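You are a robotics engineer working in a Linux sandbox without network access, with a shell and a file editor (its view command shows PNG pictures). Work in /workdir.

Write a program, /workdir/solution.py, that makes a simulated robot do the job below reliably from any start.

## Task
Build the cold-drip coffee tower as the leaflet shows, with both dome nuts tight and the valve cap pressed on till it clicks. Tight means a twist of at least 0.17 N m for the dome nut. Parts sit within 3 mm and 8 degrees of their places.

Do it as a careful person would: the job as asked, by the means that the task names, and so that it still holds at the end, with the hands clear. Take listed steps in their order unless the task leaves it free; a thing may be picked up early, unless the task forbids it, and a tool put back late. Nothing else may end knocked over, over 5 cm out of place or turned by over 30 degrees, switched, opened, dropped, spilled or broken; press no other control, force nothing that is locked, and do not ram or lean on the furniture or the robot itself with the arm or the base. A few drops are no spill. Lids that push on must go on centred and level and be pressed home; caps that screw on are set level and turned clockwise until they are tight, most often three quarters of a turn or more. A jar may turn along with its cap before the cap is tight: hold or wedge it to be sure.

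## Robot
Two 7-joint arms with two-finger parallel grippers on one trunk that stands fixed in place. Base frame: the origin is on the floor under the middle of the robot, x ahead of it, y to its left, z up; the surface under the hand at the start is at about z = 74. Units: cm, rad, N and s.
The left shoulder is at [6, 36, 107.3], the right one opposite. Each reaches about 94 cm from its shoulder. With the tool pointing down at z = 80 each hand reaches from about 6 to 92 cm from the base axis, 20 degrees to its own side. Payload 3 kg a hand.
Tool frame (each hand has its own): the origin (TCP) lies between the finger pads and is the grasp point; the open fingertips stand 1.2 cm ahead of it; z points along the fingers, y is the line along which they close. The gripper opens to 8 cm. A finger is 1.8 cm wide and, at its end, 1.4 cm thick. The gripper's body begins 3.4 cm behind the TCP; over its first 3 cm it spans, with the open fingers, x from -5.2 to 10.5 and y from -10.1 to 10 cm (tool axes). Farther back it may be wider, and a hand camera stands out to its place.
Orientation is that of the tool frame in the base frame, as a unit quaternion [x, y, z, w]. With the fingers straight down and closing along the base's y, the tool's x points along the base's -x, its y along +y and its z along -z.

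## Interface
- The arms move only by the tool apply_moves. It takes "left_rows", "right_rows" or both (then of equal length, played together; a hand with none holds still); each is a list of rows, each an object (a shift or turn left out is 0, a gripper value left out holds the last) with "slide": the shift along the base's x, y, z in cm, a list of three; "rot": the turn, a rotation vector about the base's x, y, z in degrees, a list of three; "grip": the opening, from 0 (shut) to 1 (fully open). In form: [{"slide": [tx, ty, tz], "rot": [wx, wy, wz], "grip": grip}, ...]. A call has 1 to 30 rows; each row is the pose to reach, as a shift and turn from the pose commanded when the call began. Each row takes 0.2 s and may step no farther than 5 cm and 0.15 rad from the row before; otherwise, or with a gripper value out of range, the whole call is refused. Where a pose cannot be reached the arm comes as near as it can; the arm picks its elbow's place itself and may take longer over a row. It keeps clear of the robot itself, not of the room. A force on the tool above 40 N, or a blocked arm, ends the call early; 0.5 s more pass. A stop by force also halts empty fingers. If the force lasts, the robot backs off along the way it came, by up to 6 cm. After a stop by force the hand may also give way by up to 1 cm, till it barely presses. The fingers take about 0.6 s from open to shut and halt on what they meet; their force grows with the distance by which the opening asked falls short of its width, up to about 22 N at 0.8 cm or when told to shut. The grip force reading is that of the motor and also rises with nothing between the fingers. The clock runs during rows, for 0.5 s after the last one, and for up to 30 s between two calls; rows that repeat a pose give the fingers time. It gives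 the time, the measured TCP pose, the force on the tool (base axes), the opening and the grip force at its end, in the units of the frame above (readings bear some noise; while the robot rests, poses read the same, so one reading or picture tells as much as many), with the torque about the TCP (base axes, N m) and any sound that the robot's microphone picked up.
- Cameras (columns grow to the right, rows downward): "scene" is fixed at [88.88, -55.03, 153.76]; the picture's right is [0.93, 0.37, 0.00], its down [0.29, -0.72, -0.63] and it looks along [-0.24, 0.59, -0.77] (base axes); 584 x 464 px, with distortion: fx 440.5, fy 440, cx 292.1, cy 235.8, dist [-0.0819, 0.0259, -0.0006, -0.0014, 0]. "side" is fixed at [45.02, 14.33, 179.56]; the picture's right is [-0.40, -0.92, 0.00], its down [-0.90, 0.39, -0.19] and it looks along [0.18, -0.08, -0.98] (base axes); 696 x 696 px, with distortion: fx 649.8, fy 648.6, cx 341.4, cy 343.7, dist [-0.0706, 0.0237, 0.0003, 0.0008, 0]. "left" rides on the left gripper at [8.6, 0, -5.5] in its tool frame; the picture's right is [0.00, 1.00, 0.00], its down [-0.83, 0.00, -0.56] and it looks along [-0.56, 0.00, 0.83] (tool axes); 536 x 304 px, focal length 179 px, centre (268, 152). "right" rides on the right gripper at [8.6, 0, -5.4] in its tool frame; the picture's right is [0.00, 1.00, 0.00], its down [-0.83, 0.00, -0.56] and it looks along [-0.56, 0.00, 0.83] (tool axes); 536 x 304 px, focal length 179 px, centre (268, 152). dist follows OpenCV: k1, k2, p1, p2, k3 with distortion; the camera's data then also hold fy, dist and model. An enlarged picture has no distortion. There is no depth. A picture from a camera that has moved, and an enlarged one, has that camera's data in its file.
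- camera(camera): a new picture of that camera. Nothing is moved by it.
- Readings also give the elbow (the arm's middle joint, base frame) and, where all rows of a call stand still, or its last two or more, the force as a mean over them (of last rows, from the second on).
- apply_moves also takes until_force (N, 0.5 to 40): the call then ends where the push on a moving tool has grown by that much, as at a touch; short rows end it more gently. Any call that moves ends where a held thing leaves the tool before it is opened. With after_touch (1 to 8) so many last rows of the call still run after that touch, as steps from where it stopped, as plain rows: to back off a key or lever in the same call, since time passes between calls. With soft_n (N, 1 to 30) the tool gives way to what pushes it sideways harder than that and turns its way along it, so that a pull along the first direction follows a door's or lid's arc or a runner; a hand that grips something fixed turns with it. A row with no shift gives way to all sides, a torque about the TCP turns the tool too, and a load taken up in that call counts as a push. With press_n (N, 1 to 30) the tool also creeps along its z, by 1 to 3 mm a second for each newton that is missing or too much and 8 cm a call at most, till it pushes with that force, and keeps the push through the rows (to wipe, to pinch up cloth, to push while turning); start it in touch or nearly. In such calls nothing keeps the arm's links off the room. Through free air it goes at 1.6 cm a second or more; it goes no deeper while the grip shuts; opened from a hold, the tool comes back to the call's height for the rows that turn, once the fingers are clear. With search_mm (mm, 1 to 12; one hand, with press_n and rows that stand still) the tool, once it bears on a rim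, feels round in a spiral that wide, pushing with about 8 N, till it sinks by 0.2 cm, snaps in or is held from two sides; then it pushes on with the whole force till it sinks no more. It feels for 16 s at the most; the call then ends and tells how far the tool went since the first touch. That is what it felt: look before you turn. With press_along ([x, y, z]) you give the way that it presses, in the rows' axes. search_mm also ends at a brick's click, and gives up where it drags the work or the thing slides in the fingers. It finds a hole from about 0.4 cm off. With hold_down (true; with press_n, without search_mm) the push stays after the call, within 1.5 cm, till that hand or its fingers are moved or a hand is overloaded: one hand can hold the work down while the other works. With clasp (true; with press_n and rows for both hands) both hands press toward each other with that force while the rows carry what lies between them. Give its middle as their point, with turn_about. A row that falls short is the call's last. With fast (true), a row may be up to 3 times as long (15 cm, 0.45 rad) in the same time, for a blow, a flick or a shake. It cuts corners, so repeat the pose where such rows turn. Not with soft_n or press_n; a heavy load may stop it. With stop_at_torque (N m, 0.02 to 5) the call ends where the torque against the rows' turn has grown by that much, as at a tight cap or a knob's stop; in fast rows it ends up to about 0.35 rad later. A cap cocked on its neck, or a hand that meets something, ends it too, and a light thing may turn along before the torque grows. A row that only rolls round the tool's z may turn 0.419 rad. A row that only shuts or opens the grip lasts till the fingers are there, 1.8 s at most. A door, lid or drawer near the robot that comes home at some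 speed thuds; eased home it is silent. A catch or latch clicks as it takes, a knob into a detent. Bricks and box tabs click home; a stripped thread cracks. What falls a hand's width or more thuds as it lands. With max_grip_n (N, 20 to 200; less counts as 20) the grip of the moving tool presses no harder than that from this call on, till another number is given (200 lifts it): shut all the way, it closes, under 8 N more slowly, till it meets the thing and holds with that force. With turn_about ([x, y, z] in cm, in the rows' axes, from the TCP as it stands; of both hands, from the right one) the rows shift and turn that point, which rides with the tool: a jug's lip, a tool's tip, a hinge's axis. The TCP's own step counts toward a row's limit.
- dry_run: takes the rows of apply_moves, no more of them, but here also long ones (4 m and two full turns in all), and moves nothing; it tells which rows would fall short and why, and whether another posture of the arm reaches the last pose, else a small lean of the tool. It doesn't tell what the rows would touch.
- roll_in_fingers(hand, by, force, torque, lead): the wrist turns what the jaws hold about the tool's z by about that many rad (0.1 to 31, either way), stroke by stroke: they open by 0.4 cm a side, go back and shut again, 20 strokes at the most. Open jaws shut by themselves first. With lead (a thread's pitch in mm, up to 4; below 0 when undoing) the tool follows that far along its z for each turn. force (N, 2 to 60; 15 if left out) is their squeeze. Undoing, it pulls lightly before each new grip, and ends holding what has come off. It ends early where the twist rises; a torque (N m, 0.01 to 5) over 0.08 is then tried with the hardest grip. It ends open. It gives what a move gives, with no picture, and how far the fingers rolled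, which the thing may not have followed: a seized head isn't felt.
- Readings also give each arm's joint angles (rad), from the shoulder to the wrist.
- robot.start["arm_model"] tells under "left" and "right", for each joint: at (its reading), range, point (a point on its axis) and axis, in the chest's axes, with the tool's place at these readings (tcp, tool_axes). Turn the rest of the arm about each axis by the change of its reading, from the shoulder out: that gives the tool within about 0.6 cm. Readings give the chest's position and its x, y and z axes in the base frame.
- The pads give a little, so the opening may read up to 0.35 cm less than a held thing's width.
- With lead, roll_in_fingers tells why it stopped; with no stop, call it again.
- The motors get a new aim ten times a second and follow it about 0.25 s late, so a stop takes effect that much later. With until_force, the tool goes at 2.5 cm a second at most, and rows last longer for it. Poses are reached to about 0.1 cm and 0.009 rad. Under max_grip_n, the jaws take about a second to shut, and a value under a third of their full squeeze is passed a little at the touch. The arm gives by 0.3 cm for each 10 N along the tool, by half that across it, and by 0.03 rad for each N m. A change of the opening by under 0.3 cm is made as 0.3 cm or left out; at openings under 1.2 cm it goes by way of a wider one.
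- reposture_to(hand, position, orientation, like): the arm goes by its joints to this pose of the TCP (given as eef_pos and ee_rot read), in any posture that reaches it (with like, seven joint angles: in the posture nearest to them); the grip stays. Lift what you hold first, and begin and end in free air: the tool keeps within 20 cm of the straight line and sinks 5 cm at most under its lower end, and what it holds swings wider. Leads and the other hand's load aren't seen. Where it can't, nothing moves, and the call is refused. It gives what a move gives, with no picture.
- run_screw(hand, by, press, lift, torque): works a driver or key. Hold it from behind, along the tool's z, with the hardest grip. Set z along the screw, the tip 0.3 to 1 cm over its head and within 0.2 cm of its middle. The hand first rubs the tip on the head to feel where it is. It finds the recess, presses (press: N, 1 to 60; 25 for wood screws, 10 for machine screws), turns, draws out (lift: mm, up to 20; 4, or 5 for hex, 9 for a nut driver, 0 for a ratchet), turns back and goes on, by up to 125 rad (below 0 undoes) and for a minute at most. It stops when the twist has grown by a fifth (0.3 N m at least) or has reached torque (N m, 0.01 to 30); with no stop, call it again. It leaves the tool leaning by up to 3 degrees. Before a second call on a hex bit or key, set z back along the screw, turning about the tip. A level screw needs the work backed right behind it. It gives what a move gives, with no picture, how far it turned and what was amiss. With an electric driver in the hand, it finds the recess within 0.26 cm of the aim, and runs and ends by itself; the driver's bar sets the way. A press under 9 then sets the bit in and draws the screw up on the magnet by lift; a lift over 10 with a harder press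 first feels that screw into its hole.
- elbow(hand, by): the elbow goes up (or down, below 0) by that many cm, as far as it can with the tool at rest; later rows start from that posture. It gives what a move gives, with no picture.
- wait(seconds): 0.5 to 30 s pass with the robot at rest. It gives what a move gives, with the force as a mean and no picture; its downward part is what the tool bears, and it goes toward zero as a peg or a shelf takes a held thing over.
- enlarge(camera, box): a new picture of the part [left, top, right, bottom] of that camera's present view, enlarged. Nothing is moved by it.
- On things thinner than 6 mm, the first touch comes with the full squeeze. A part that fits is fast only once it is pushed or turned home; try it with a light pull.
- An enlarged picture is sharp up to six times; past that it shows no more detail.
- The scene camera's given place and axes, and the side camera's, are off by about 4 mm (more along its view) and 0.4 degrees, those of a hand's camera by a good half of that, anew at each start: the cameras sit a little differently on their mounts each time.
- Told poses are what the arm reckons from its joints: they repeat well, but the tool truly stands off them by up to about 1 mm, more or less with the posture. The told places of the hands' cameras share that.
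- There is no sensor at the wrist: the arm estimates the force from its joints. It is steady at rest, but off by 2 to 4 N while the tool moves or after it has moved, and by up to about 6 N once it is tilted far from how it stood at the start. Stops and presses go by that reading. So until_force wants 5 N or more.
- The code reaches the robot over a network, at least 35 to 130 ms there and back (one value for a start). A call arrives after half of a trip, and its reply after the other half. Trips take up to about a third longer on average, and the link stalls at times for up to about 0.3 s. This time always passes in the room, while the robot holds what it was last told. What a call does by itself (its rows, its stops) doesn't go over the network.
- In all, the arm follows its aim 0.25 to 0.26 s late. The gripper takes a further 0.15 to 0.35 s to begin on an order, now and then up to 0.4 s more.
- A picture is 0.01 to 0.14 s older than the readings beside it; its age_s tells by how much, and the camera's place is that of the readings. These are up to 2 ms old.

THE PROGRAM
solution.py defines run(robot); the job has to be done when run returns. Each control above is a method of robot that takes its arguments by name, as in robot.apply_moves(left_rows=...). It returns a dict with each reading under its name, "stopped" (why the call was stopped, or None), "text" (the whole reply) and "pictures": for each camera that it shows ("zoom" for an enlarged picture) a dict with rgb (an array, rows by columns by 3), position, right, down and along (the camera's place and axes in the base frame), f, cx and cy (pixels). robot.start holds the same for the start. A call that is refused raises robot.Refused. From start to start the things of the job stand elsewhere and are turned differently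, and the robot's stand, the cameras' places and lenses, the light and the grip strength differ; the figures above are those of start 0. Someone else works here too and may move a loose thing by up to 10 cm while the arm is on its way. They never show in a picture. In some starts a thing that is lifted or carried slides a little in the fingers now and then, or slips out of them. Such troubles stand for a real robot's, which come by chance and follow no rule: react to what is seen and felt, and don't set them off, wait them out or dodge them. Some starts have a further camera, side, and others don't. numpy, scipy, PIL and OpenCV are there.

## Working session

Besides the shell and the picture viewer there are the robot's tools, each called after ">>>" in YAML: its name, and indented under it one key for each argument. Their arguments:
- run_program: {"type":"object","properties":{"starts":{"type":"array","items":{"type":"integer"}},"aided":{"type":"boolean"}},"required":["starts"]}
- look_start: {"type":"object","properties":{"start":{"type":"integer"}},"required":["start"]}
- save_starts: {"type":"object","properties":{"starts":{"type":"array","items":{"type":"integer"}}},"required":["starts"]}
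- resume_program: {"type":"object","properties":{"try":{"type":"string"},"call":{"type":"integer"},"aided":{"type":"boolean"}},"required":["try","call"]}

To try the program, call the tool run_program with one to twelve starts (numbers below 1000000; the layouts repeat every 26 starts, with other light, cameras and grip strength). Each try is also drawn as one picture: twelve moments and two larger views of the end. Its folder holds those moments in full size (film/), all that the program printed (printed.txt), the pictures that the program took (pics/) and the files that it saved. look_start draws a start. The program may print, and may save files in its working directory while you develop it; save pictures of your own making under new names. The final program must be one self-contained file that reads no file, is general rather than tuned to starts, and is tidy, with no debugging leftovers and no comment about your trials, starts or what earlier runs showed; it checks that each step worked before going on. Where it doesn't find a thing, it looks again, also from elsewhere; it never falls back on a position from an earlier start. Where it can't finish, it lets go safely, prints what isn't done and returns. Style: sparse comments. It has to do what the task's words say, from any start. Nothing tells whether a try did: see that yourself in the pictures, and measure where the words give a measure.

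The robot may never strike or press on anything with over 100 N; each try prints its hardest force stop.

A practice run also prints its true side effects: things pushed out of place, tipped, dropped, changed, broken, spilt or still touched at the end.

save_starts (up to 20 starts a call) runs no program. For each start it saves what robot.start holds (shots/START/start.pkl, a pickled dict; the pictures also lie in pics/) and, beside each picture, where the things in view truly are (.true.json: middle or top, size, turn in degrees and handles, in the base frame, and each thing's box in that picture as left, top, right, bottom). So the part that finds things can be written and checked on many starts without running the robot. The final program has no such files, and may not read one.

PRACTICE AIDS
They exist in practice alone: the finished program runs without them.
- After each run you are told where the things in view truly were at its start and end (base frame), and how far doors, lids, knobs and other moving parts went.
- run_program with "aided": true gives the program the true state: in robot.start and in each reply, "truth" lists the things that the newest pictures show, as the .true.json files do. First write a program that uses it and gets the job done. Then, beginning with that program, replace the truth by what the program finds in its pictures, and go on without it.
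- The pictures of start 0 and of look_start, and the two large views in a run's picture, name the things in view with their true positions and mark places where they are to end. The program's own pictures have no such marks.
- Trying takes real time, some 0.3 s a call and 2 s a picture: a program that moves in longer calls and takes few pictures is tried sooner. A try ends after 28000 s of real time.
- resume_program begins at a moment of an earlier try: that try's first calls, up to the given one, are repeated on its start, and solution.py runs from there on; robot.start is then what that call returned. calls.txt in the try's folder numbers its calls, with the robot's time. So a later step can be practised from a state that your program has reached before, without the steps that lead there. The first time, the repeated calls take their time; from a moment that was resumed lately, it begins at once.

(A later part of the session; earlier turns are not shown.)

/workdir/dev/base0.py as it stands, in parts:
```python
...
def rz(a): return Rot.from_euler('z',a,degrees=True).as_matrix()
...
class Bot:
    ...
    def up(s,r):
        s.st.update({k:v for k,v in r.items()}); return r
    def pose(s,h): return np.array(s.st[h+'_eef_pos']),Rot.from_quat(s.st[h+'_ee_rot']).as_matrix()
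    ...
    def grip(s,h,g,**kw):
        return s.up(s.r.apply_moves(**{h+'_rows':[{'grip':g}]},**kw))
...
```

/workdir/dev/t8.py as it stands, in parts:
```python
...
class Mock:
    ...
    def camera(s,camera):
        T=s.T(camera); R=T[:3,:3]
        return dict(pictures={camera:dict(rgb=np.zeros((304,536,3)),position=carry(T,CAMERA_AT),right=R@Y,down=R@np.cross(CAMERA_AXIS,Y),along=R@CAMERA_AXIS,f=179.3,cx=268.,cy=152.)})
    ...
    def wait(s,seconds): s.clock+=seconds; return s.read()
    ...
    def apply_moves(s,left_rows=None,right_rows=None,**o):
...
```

View /workdir/v/a.png

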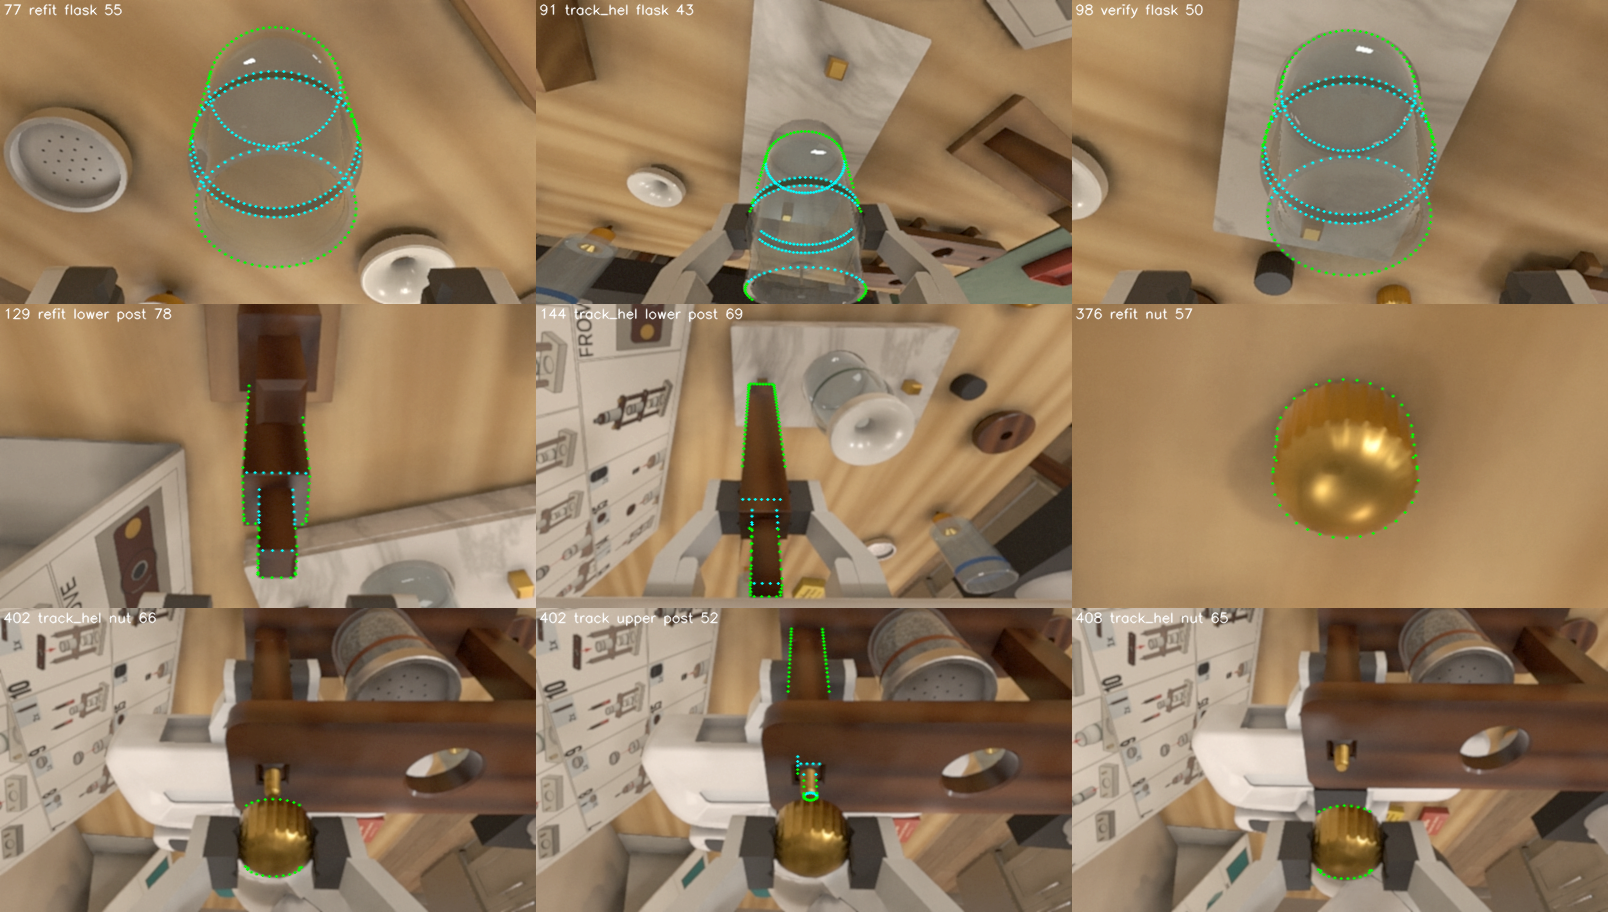

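```bash
cd /workdir
cat > dev/e11.py <<'E'
def run(robot):
    b=Bot(robot); h='right'
    b.up(robot.wait(seconds=.5)); p0,R0=b.pose(h); ax=np.array([76.75,1.8,101])
    print(p0,R0.round(2).tolist(),b.st['right_gripper_width'])
    ax=p0.copy(); at=[0.]
    def turn(to,step,grip=None,**kw):
        p,R=b.pose(h); cur=np.degrees(Rot.from_matrix(R@R0.T).as_rotvec()[2]); n=int(abs(to-cur)/step)+1; rows=[]
        for a in np.linspace(cur,to,n+1)[1:]:
            Q=rz(a); rows.append({'slide':list(map(float,ax+Q@(p0-ax)-p)),'rot':list(map(float,np.degrees(Rot.from_matrix(Q@R0@R.T).as_rotvec())))})
        r=b.up(robot.apply_moves(right_rows=rows,**kw)); p,R=b.pose(h)
        return bool(r['stopped']),round(np.degrees(Rot.from_matrix(R@R0.T).as_rotvec()[2])-cur),r['right_torque'][2],r['left_torque'][2]
    for s in (.5,.5,.5,.5,3,3,3,3):
        r=robot.wait(seconds=s); print('wait',s,r['right_torque'][2],r['left_torque'][2])
    for step in (7,3):
      for th in (.12,.15,.18,.21,.24):
        o=[]
        for k in range(4):
            b.grip(h,.46); turn(0,7); o.append(turn(-45,step,stop_at_torque=th)[:2])
        print('free',step,th,o)
    for step in (7,3):
      for th in (.18,.21,.24,.27,.3,.34):
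        o=[]
        for k in range(3):
            b.grip(h,.46); turn(0,7); b.grip(h,0.); o.append(turn(-45,step,stop_at_torque=th)[:2])
        print('tight',step,th,o,[(t['centre'],t['yaw']) for t in robot.camera(camera='side')['truth']+robot.camera(camera='scene')['truth'] if t['name']=='dome nut'][:1])
E
cat dev/base0.py dev/e11.py > solution.py; sed -n '480,486p' runs/018_start0/calls.txt
```

```text
480 789.3 s wait
481 790.5 s apply_moves
482 791.6 s wait
483 792.4 s apply_moves
484 793.5 s apply_moves
485 794.7 s apply_moves
486 795.8 s apply_moves
```

>>> resume_program:
  try: "018_start0"
  call: 485
  aided: true

```text
start 0: the program ran to its end; ended at 1288 s after 297 calls; force stops 0; side effects: dt high0 is still touched; dt nut0 is still touched; picture: runs/019_start0/film.png
truly, at the start (base frame, cm): tower base middle [70.5, -0.6, 76.1], turned 21.0 degrees; lower post middle [77.8, -12.9, 81.8], turned -91.0 degrees; upper post middle [77.6, -22.1, 81.1], turned -91.0 degrees; tower shelf middle [57.0, -25.2, 76.0], turned -97.0 degrees; lower post middle [77.7, -17.5, 81.8], turned -91.0 degrees; upper post middle [77.5, -26.7, 81.1], turned -91.0 degrees; tower shelf middle [65.9, -26.3, 76.0], turned -97.0 degrees; coffee flask middle [47.3, 14.9, 77.9], turned 23.0 degrees; flask funnel middle [57.4, 24.4, 74.8], turned 174.0 degrees; brew glass middle [89.7, 31.2, 78.2], turned 161.0 degrees; water tank middle [60.9, 38.9, 78.8], turned 109.0 degrees; filter disc middle [53.1, -8.9, 76.2], turned -58.0 degrees; drip sieve middle [69.2, 12.7, 74.7], turned 142.0 degrees; valve needle middle [77.4, -31.4, 79.8], turned -91.0 degrees; tank lid middle [76.4, 40.6, 74.8], turned 73.0 degrees; dome nut middle [45.7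, 6.3, 74.9], turned -2.0 degrees
truly, at the end (base frame, cm): tower base middle [70.5, -0.6, 76.1], turned 21.0 degrees; lower post middle [76.8, 1.9, 83.7], turned 18.0 degrees; upper post middle [76.9, 1.9, 95.2], turned 14.0 degrees; tower shelf middle [70.4, -0.3, 88.4], turned -161.0 degrees; lower post middle [64.1, -2.7, 83.7], turned -69.0 degrees; upper post middle [63.9, -1.9, 95.2], turned -72.0 degrees; tower shelf middle [70.4, 0.2, 99.7], turned -166.0 degrees; coffee flask middle [70.5, -0.6, 80.2], turned 14.0 degrees; flask funnel middle [70.4, -0.6, 84.1], turned 151.0 degrees; brew glass middle [70.4, -0.2, 90.6], turned 119.0 degrees; water tank middle [60.9, 38.9, 78.8], turned 109.0 degrees; filter disc middle [70.3, -0.2, 91.8], turned -38.0 degrees; drip sieve middle [70.3, 0.0, 95.0], turned 131.0 degrees; valve needle middle [77.4, -31.4, 79.8], turned -90.0 degrees; tank lid middle [76.4, 40.6, 74.8], turned 73.0 degrees; dome nut middle [76.9, 2.0, 101.2], turned -27.0 degrees
[ 76.81   1.76 101.85] [[0.11, -0.99, -0.02], [-0.97, -0.11, 0.21], [-0.21, -0.0, -0.98]] 2.45
wait 0.5 -0.2 0.22
wait 0.5 -0.14 0.13
wait 0.5 -0.14 0.13
wait 0.5 -0.19 0.17
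wait 3 -0.21 0.18
wait 3 -0.06 0.04
wait 3 -0.09 0.06
wait 3 -0.22 0.19
free 7 0.12 [(True, -41), (True, -25), (False, -45), (True, -8)]
free 7 0.15 [(False, -45), (False, -45), (False, -45), (False, -45)]
free 7 0.18 [(False, -45), (False, -46), (False, -45), (False, -45)]
free 7 0.21 [(False, -46), (False, -45), (False, -45), (False, -45)]
free 7 0.24 [(False, -45), (False, -45), (False, -45), (False, -45)]
free 3 0.12 [(True, -42), (False, -45), (False, -45), (False, -46)]
free 3 0.15 [(False, -46), (False, -45), (False, -45), (False, -45)]
free 3 0.18 [(False, -45), (False, -45), (False, -45), (True, -13)]
free 3 0.21 [(False, -45), (False, -45), (False, -45), (False, -45)]
free 3 0.24 [(False, -45), (False, -45), (False, -45), (False, -45)]
tight 7 0.18 [(True, -7), (True, -8), (True, -9)] [([76.8, 1.9, 101.1], -17.0)]
tight 7 0.21 [(True, -11), (True, -40), (True, -43)] [([76.8, 1.9, 101.1], -18.0)]
tight 7 0.24 [(False, -45), (False, -45), (False, -45)] [([76.8, 1.9, 101.1], -20.0)]
tight 7 0.27 [(False, -45), (False, -44), (False, -45)] [([76.8, 1.9, 101.1], -20.0)]
tight 7 0.3 [(True, -16), (False, -45), (False, -45)] [([76.9, 1.9, 101.1], -21.0)]
tight 7 0.34 [(True, -15), (False, -44), (False, -45)] [([76.9, 1.9, 101.1], -22.0)]
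tight 3 0.18 [(True, -15), (False, -44), (True, -17)] [([76.9, 2.0, 101.1], -23.0)]
tight 3 0.21 [(True, -15), (True, -15), (True, -16)] [([76.8, 2.0, 101.2], -24.0)]
tight 3 0.24 [(True, -16), (True, -15), (False, -45)] [([76.9, 2.0, 101.1], -25.0)]
tight 3 0.27 [(False, -45), (True, -24), (False, -45)] [([76.9, 2.0, 101.1], -26.0)]
tight 3 0.3 [(False, -45), (False, -45), (True, -21)] [([76.9, 2.1, 101.2], -27.0)]
tight 3 0.34 [(False, -45), (True, -20), (False, -45)] [([76.9, 2.0, 101.2], -27.0)]
```

```bash
cd /workdir; ls; ls dev; wc -l dev/p*.py
```

```text
dev
pics
runs
shots
solution.py
start0
v
all.sh
all4.sh
base0.py
dbg.py
e1.py
e10.py
e11.py
e2.py
e3.py
e4.py
e5.py
e6.py
e7.py
e8.py
e9.py
found0.pkl
found1.pkl
found10.pkl
found11.pkl
found12.pkl
found13.pkl
found14.pkl
found15.pkl
found16.pkl
found17.pkl
found18.pkl
found19.pkl
found2.pkl
found3.pkl
found4.pkl
found5.pkl
found6.pkl
found7.pkl
found8.pkl
found9.pkl
grid.py
hooks.py
lib.py
mk.py
mont.py
mounts.pkl
p1_geom.py
p2_parts.py
p3_view.py
p4_find.py
p5_arm.py
p6_plan.py
p7_rig.py
p8_world.py
p9_build.py
t1.py
t2.py
t3.py
t4.py
t5.py
t6.py
t7.py
t8.py
tmp.py
  146 dev/p1_geom.py
  141 dev/p2_parts.py
  214 dev/p3_view.py
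  163 dev/p4_find.py
  186 dev/p5_arm.py
  127 dev/p6_plan.py
   94 dev/p7_rig.py
  151 dev/p8_world.py
  309 dev/p9_build.py
 1531 total
```

```bash
cd /workdir; cat dev/p1_geom.py dev/p2_parts.py | head -c 29000
```

```text
"""Builds the cold-drip coffee tower with two arms. Units: cm, degrees, N."""
from dataclasses import dataclass, replace
from functools import cache
from itertools import accumulate, product

import cv2
import numpy as np
from scipy.spatial.distance import cdist
from scipy.spatial.transform import Rotation

TABLE = 74.0
HANDS = ('left', 'right')
X, Y, Z = np.eye(3)
DOWN = np.diag([-1.0, 1.0, -1.0])
CAMERA_AT, CAMERA_AXIS = np.array([8.6, 0, -5.5]), np.array([-0.562, 0, 0.827])


class Trouble(Exception):
    """A step did not work out."""


class Lost(Trouble):
    """A thing is not where it was thought to be."""


# ---------------------------------------------------------------- geometry

def unit(v):
    return v / (np.linalg.norm(v, axis=-1, keepdims=True) + 1e-12)


def spin(axis, degrees):
    return Rotation.from_rotvec(np.multiply.outer(np.radians(degrees), axis)).as_matrix()


def pose(p=(0, 0, 0), R=np.eye(3)):
    T = np.zeros(np.broadcast_shapes(np.shape(p)[:-1], np.shape(R)[:-2]) + (4, 4))
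    T[..., :3, :3], T[..., :3, 3], T[..., 3, 3] = R, p, 1
    return T


def inverse(T):
    R = np.swapaxes(T[..., :3, :3], -1, -2)
    return pose(-(R @ T[..., :3, 3:])[..., 0], R)


def carry(T, points):
    return np.asarray(points, float) @ np.swapaxes(T[..., :3, :3], -1, -2) + (
        T[..., None, :3, 3] if np.ndim(points) > 1 else T[..., :3, 3])


def shifted(T, by):
    return pose(T[..., :3, 3] + by, T[..., :3, :3])


def turned(T, R, about):
    return pose(R @ (T[:3, 3] - about) + about, R @ T[:3, :3])


def rotvec(R):
    return Rotation.from_matrix(R.reshape(-1, 3, 3)).as_rotvec().reshape(R.shape[:-1])


def difference(A, B):
    """Shift and rotation vector that lead from pose A to pose B."""
    return B[..., :3, 3] - A[..., :3, 3], rotvec(B[..., :3, :3] @ np.swapaxes(A[..., :3, :3], -1, -2))


def between(A, B, share):
    d, w = difference(A, B)
    return pose(A[:3, 3] + np.outer(share, d), Rotation.from_rotvec(np.outer(share, w)).as_matrix() @ A[:3, :3])


def angle(a, b):
    return np.degrees(np.arccos(np.clip(np.sum(unit(a) * unit(b), -1), -1, 1)))


def yaw_of(T):
    return np.degrees(np.arctan2(T[1, 0], T[0, 0]))


@dataclass(frozen=True)
class Solid:
    """Upright prism with half sides a, b and corner radius r. Its edges say what a picture
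    shows of it: t(op), b(ottom), s(ides), or only its o(utline)."""
    a: float
    b: float
    r: float
    z0: float
    z1: float
    tone: str
    edges: str = 'tbs'
    x: float = 0.0
    y: float = 0.0
    holes: tuple = ()

    @property
    def clear(self):
        return self.tone == 'glass' or self.tone in RINGS

    def rim(self, step):
        """Points round the prism, with their outward normals."""
        a, b, points, normals = self.a - self.r, self.b - self.r, [], []
        corners = np.array([[a, b], [-a, b], [-a, -b], [a, -b], [a, b]])
        for k in range(4):
            n = int(np.ceil(self.r * np.pi / 2 / min(step, 0.3 * self.r + 1e-6)))
            m = int(np.ceil(np.abs(corners[k + 1] - corners[k]).sum() / step))
            share = np.r_[np.zeros(n), (np.arange(m) + 0.5) / max(m, 1)]
            phi = np.pi / 2 * (k + np.r_[(np.arange(n) + 0.5) / max(n, 1), np.ones(m)])
            normals.append(np.c_[np.cos(phi), np.sin(phi)])
            points.append(corners[k] + np.outer(share, corners[k + 1] - corners[k]) + self.r * normals[-1])
        return np.vstack(points) + (self.x, self.y), np.vstack(normals)

    def distance(self, points):
        d = np.abs(points[..., :2] - (self.x, self.y)) - (self.a - self.r, self.b - self.r)
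        side = np.hypot(*np.moveaxis(np.maximum(d, 0), -1, 0)) + np.minimum(d.max(-1), 0) - self.r
        end = np.maximum(self.z0 - points[..., 2], points[..., 2] - self.z1)
        return np.hypot(np.maximum(side, 0), np.maximum(end, 0)) + np.minimum(np.maximum(side, end), 0)

    def span(self, eye, rays, grow):
        """Where the rays from the eye enter and leave the prism."""
        sides = 20 if self.r else 4
        phi = np.arange(sides) * 2 * np.pi / sides
        normals = np.vstack([np.c_[np.cos(phi), np.sin(phi), 0 * phi], Z, -Z])
        reach = np.abs(normals[:-2, :2]) @ (self.a - self.r, self.b - self.r) + 0.988 * self.r
        room = np.r_[reach, self.z1, -self.z0] + grow - normals @ (eye - (self.x, self.y, 0))
        rate = rays @ normals.T
        t = room / np.where(np.abs(rate) < 1e-9, 1e-9, rate)
        return np.where(rate <= -1e-9, t, 0).max(1), np.where(rate > -1e-9, t, np.inf).min(1)

    def blocks(self, eye, rays, grow, end=1.0):
        enter, leave = self.span(eye, rays, grow)
        leave = np.minimum(leave, end)
        hit = enter < leave
        for hole in self.holes:
            first, last = hole.span(eye, rays, 0.05)
            hit &= (first > enter) | (last < leave)
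        return hit


def block(a, b, z0, z1, tone, edges='tbs', r=0.0, **more):
    return Solid(a, b, r, z0, z1, tone, edges, **more)


def disc(r, z0, z1, tone, edges='tbs', **more):
    return Solid(r, r, r, z0, z1, tone, edges, **more)


# ---------------------------------------------------------------- the kit

POST_X = 6.8
NOZZLE = (disc(0.35, 0, 0.8, 'brass', 'o'), disc(1.35, 1.15, 2.6, 'brass', 'bs'))
SHAPES = {
    'base': (block(9.5, 5, 0, 2.8, 'white', holes=(disc(3.05, 2.3, 2.8, '', 't'),)),
             block(0.5, 0.5, 2.8, 4.3, 'brass', x=POST_X), block(0.5, 0.5, 2.8, 4.3, 'brass', x=-POST_X)),
    'flask': (disc(2.9, 0.1, 5.6, 'glass', 'bs'), disc(2.92, 4.4, 4.9, 'green', 'tb'),
              disc(2.3, 5.6, 7.8, 'glass', 't')),
    'funnel': (disc(1.95, 0, 0.8, 'white', ''), disc(2.6, 0.85, 1.62, 'white', 'o')),
    'lower post': (block(1, 1, 0, 11.0, 'dark'), block(0.5, 0.5, 11.0, 13.7, 'dark', 'ts')),
    'shelf': (block(8.5, 2.8, 0, 1.2, 'dark', r=0.9, holes=(
        disc(1.46, 0, 1.2, ''), block(0.62, 0.62, 0, 1.2, '', x=POST_X), block(0.62, 0.62, 0, 1.2, '', x=-POST_X))),),
    'glass': NOZZLE + (disc(2.6, 2.6, 8.4, 'glass'), disc(2.62, 7.0, 7.5, 'red', 'tb')),
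    'filter': (disc(2.2, 0, 0.6, 'grain', 'o'), disc(0.3, 0.6, 3.1, 'white', ''), disc(0.68, 3.1, 4.5, 'black', 'o')),
    'sieve': (disc(2.2, 0, 0.6, 'white', ''), disc(2.75, 0.6, 1.5, 'white', holes=(disc(2.45, 0.8, 1.5, '', 't'),))),
    'upper post': (block(1, 1, 0, 10.0, 'dark'), block(0.5, 0.5, 10.0, 11.0, 'dark', 'ts'),
                   disc(0.25, 11.0, 12.2, 'brass', 'ts')),
    'nut': (disc(1.25, 0, 1.35, 'brass', 'o'), disc(0.9, 1.35, 1.62, 'brass', 'o'), disc(0.4, 1.62, 1.8, 'brass', '')),
    'tank': NOZZLE + (disc(2.9, 2.6, 9.6, 'glass'), disc(2.92, 8.0, 8.5, 'blue', 'tb')),
    'needle': (disc(0.4, 0.6, 5.8, 'brass', 's'), disc(0.6, 5.9, 10.8, 'brass', 'ts'), disc(0.15, 0, 0.6, 'brass', '')),
    'lid': (disc(2.52, 0, 0.7, 'dark', 'o', holes=(disc(0.68, 0, 0.7, '', ''),)),
            disc(2.9, 0.7, 1.6, 'dark', holes=(disc(0.68, 0.7, 1.6, '', 't'),))),
    'cap': (disc(1.2, 0, 1.8, 'black'),),
    'holder': (block(8.5, 3.5, 0, 3.5, 'oak', holes=(disc(1.45, 0, 3.5, '', 't', x=4.6),
                                                     disc(1.45, 0, 3.5, '', 't', x=-4.6))),),
    'rest': (block(0.5, 7.85, 0, 1.4, 'oak', x=4.1), block(0.5, 7.85, 0, 1.4, 'oak', x=-4.1)),
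    'rack': (block(11.3, 3.2, 0, 1.0, 'oak'), block(2.1, 3.2, 1.0, 3.5, 'oak', x=9.2)),
    'leaflet': (block(14.85, 21, 0, 0.1, 'white', 't'), block(9, 19, -12, -0.2, '', '')),
}
RACKED = (('lower post', -9.2, 1.0), ('lower post', -4.6, 1.0), ('upper post', 0.0, 1.0),
          ('upper post', 4.6, 1.0), ('needle', 9.3, 0.4))
SHAPES['full rack'] = SHAPES['rack'] + tuple(replace(s, x=x, z0=max(s.z0 + z, 1.0), z1=s.z1 + z + 0.1)
                                             for kind, x, z in RACKED for s in SHAPES[kind])
ROUND = ('flask', 'funnel', 'glass', 'filter', 'sieve', 'nut', 'tank', 'needle', 'lid', 'cap')
RINGS = ('green', 'blue', 'red')


@dataclass(frozen=True)
class Grip:
    """How a part is held, how far it goes into its seat, and how far above that it is let go."""
    width: float
    heights: tuple
    depth: float
    gap: float = 1.6
    offsets: tuple = (0,)
    drop: float = 0.0
    stand: float = 0.0


GRIPS = {
    'flask': Grip(5.8, (5.0, 5.6, 3.5), 1.2), 'funnel': Grip(5.2, (1.6, 1.9), 0.8),
    'lower post': Grip(2.0, (10.6, 8.0), 1.5, 1.0), 'shelf': Grip(5.6, (1.45, 1.7, 2.0), 2.7, 0.9, (0, 3, -3, 6, -6)),
    'glass': Grip(5.2, (6.8, 7.6, 4.4), 2.6), 'filter': Grip(1.36, (4.7, 5.0), 3.4, 0.9, drop=2.1),
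    'sieve': Grip(5.5, (1.55, 1.85), 0.6), 'upper post': Grip(2.0, (9.5, 7.0), 1.5, 1.0),
    'nut': Grip(2.5, (1.65,), 1.0, 1.2, stand=0.75), 'tank': Grip(5.8, (8.0, 8.8, 5.0), 2.6),
    'needle': Grip(1.2, (10.2, 8.5), 8.4, 1.2), 'lid': Grip(5.8, (1.95, 2.15), 3.1),
    'cap': Grip(2.4, (1.45, 1.75), 1.0, stand=0.6),
}
# The leaflet's steps: each part with its place over the base, along it and above the table.
STEPS = (('flask', 0, 2.3), ('funnel', 0, 9.3), ('lower post', 1, 2.8), ('lower post', -1, 2.8),
         ('shelf', 0, 13.8), ('glass', 0, 12.4), ('filter', 0, 15.45), ('sieve', 0, 20.2),
         ('upper post', 1, 15.0), ('upper post', -1, 15.0), ('shelf', 0, 25.0), ('nut', 1, 26.2),
         ('nut', -1, 26.2), ('tank', 0, 23.6), ('needle', 0, 24.8), ('lid', 0, 32.5), ('cap', 0, 34.6))
# What each step's part is set on, counted from the base as 0.
PARENTS = ((0,), (1,), (0,), (0,), (3, 4), (5,), (6,), (6,), (3,), (4,), (9, 10), (9,), (10,), (11,), (14,),
           (15, 14), (15,))


class Body:
    def __init__(self, kind, T=None, solids=None):
        self.kind, self.T = kind, T
        self.solids = solids or SHAPES[kind]
        self.height = max(s.z1 for s in self.solids)
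        self.width = max(np.hypot(abs(s.x) + s.a - s.r, abs(s.y) + s.b - s.r) + s.r for s in self.solids)
        self.radius = np.hypot(self.width, self.height / 2)

    def at(self, T):
        return Body(self.kind, T, self.solids)

    @property
    def centre(self):
        return carry(self.T, Z * self.height / 2)

    def distance(self, points):
        local = (points - self.T[:3, 3]) @ self.T[:3, :3]
        return np.min([solid.distance(local) for solid in self.solids], 0)

    def skin(self):
        return np.vstack([carry(self.T, np.insert(s.rim(1.5)[0][::2 if s.r == s.a else 1], 2, z, 1))
                          for s in self.solids for z in np.linspace(s.z0, s.z1, 2 + int((s.z1 - s.z0) / 2.5))])

    def hull(self, solid, step=2.0, grow=0.0):
        xy, normal = solid.rim(step)
        if not solid.r:
            xy, normal = np.array(list(product((1, -1), (1, -1)))), 0
            xy = xy * (solid.a + grow, solid.b + grow) + (solid.x, solid.y)
        return carry(self.T, [[*p, z] for p in xy + grow * normal for z in (solid.z0, solid.z1)])

    def hides(self, eye, points, grow=-0.04, end=1.0, glass=False):
        back = inverse(self.T)
        eye, hit = carry(back, eye), np.zeros(len(points), bool)
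        rays = carry(back, points) - eye
        middle = Z * self.height / 2 - eye
        near = np.linalg.norm(np.cross(unit(rays), middle), axis=1) < self.radius + 0.5
        if near.any():
            for solid in self.solids:
                if glass or not solid.clear:
                    hit[near] |= solid.blocks(eye, rays[near], grow, end)
        return hit

    def edges(self, eye, step):
        """The edges seen from the eye: points, outward directions, tones, and which lie on the outline."""
        local, found = carry(inverse(self.T), eye), []

        def add(s, points, along, middle):
            out = unit(np.cross(along, points - local))
            out *= np.sign(np.sum(out * (points - middle), 1, keepdims=True) + 1e-9)
            found.append((points, out, np.full(len(points), s.tone, 'U5'), np.full(len(points), s.edges == 'o')))

        for s in self.solids + tuple(hole for s in self.solids for hole in s.holes):
            middle, (xy, normal) = np.array([s.x, s.y, (s.z0 + s.z1) / 2]), s.rim(step)
            for letter, z in (('t', s.z1), ('b', s.z0)):
                if letter in s.edges or s.edges == 'o':
                    add(s, np.c_[xy, np.full(len(xy), z)], np.c_[-normal[:, 1], normal[:, 0], 0 * xy[:, 0]], middle)
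            if ('s' in s.edges or s.edges == 'o') and s.r in (0, s.a):
                feet = np.array(list(product((s.a, -s.a), (s.b, -s.b))))
                if s.r:
                    to = local[:2] - middle[:2]
                    phi = np.arctan2(to[1], to[0]) + np.array([1, -1]) * np.arccos(s.r / max(s.r, np.hypot(*to)))
                    feet = s.r * np.c_[np.cos(phi), np.sin(phi)]
                seen = (s.z1 - s.z0) * max(np.sin(np.radians(angle(local - middle, Z))), 0.2)
                zs = np.linspace(s.z0, s.z1, 2 * int(np.ceil(seen / step)) + 1)[1::2]
                add(s, np.array([[x + s.x, y + s.y, z] for x, y in feet for z in zs]), Z, middle)
        points, out, tone, smooth = (np.concatenate(part) for part in zip(*found))
        points, out = carry(self.T, points), out @ self.T[:3, :3].T
        outline = ~self.hides(eye, points + 0.05 * out, 0, np.inf, glass=True)
        keep = (outline | ~smooth) & ~self.hides(eye, points)
        return points[keep], out[keep], tone[keep], outline[keep]
```

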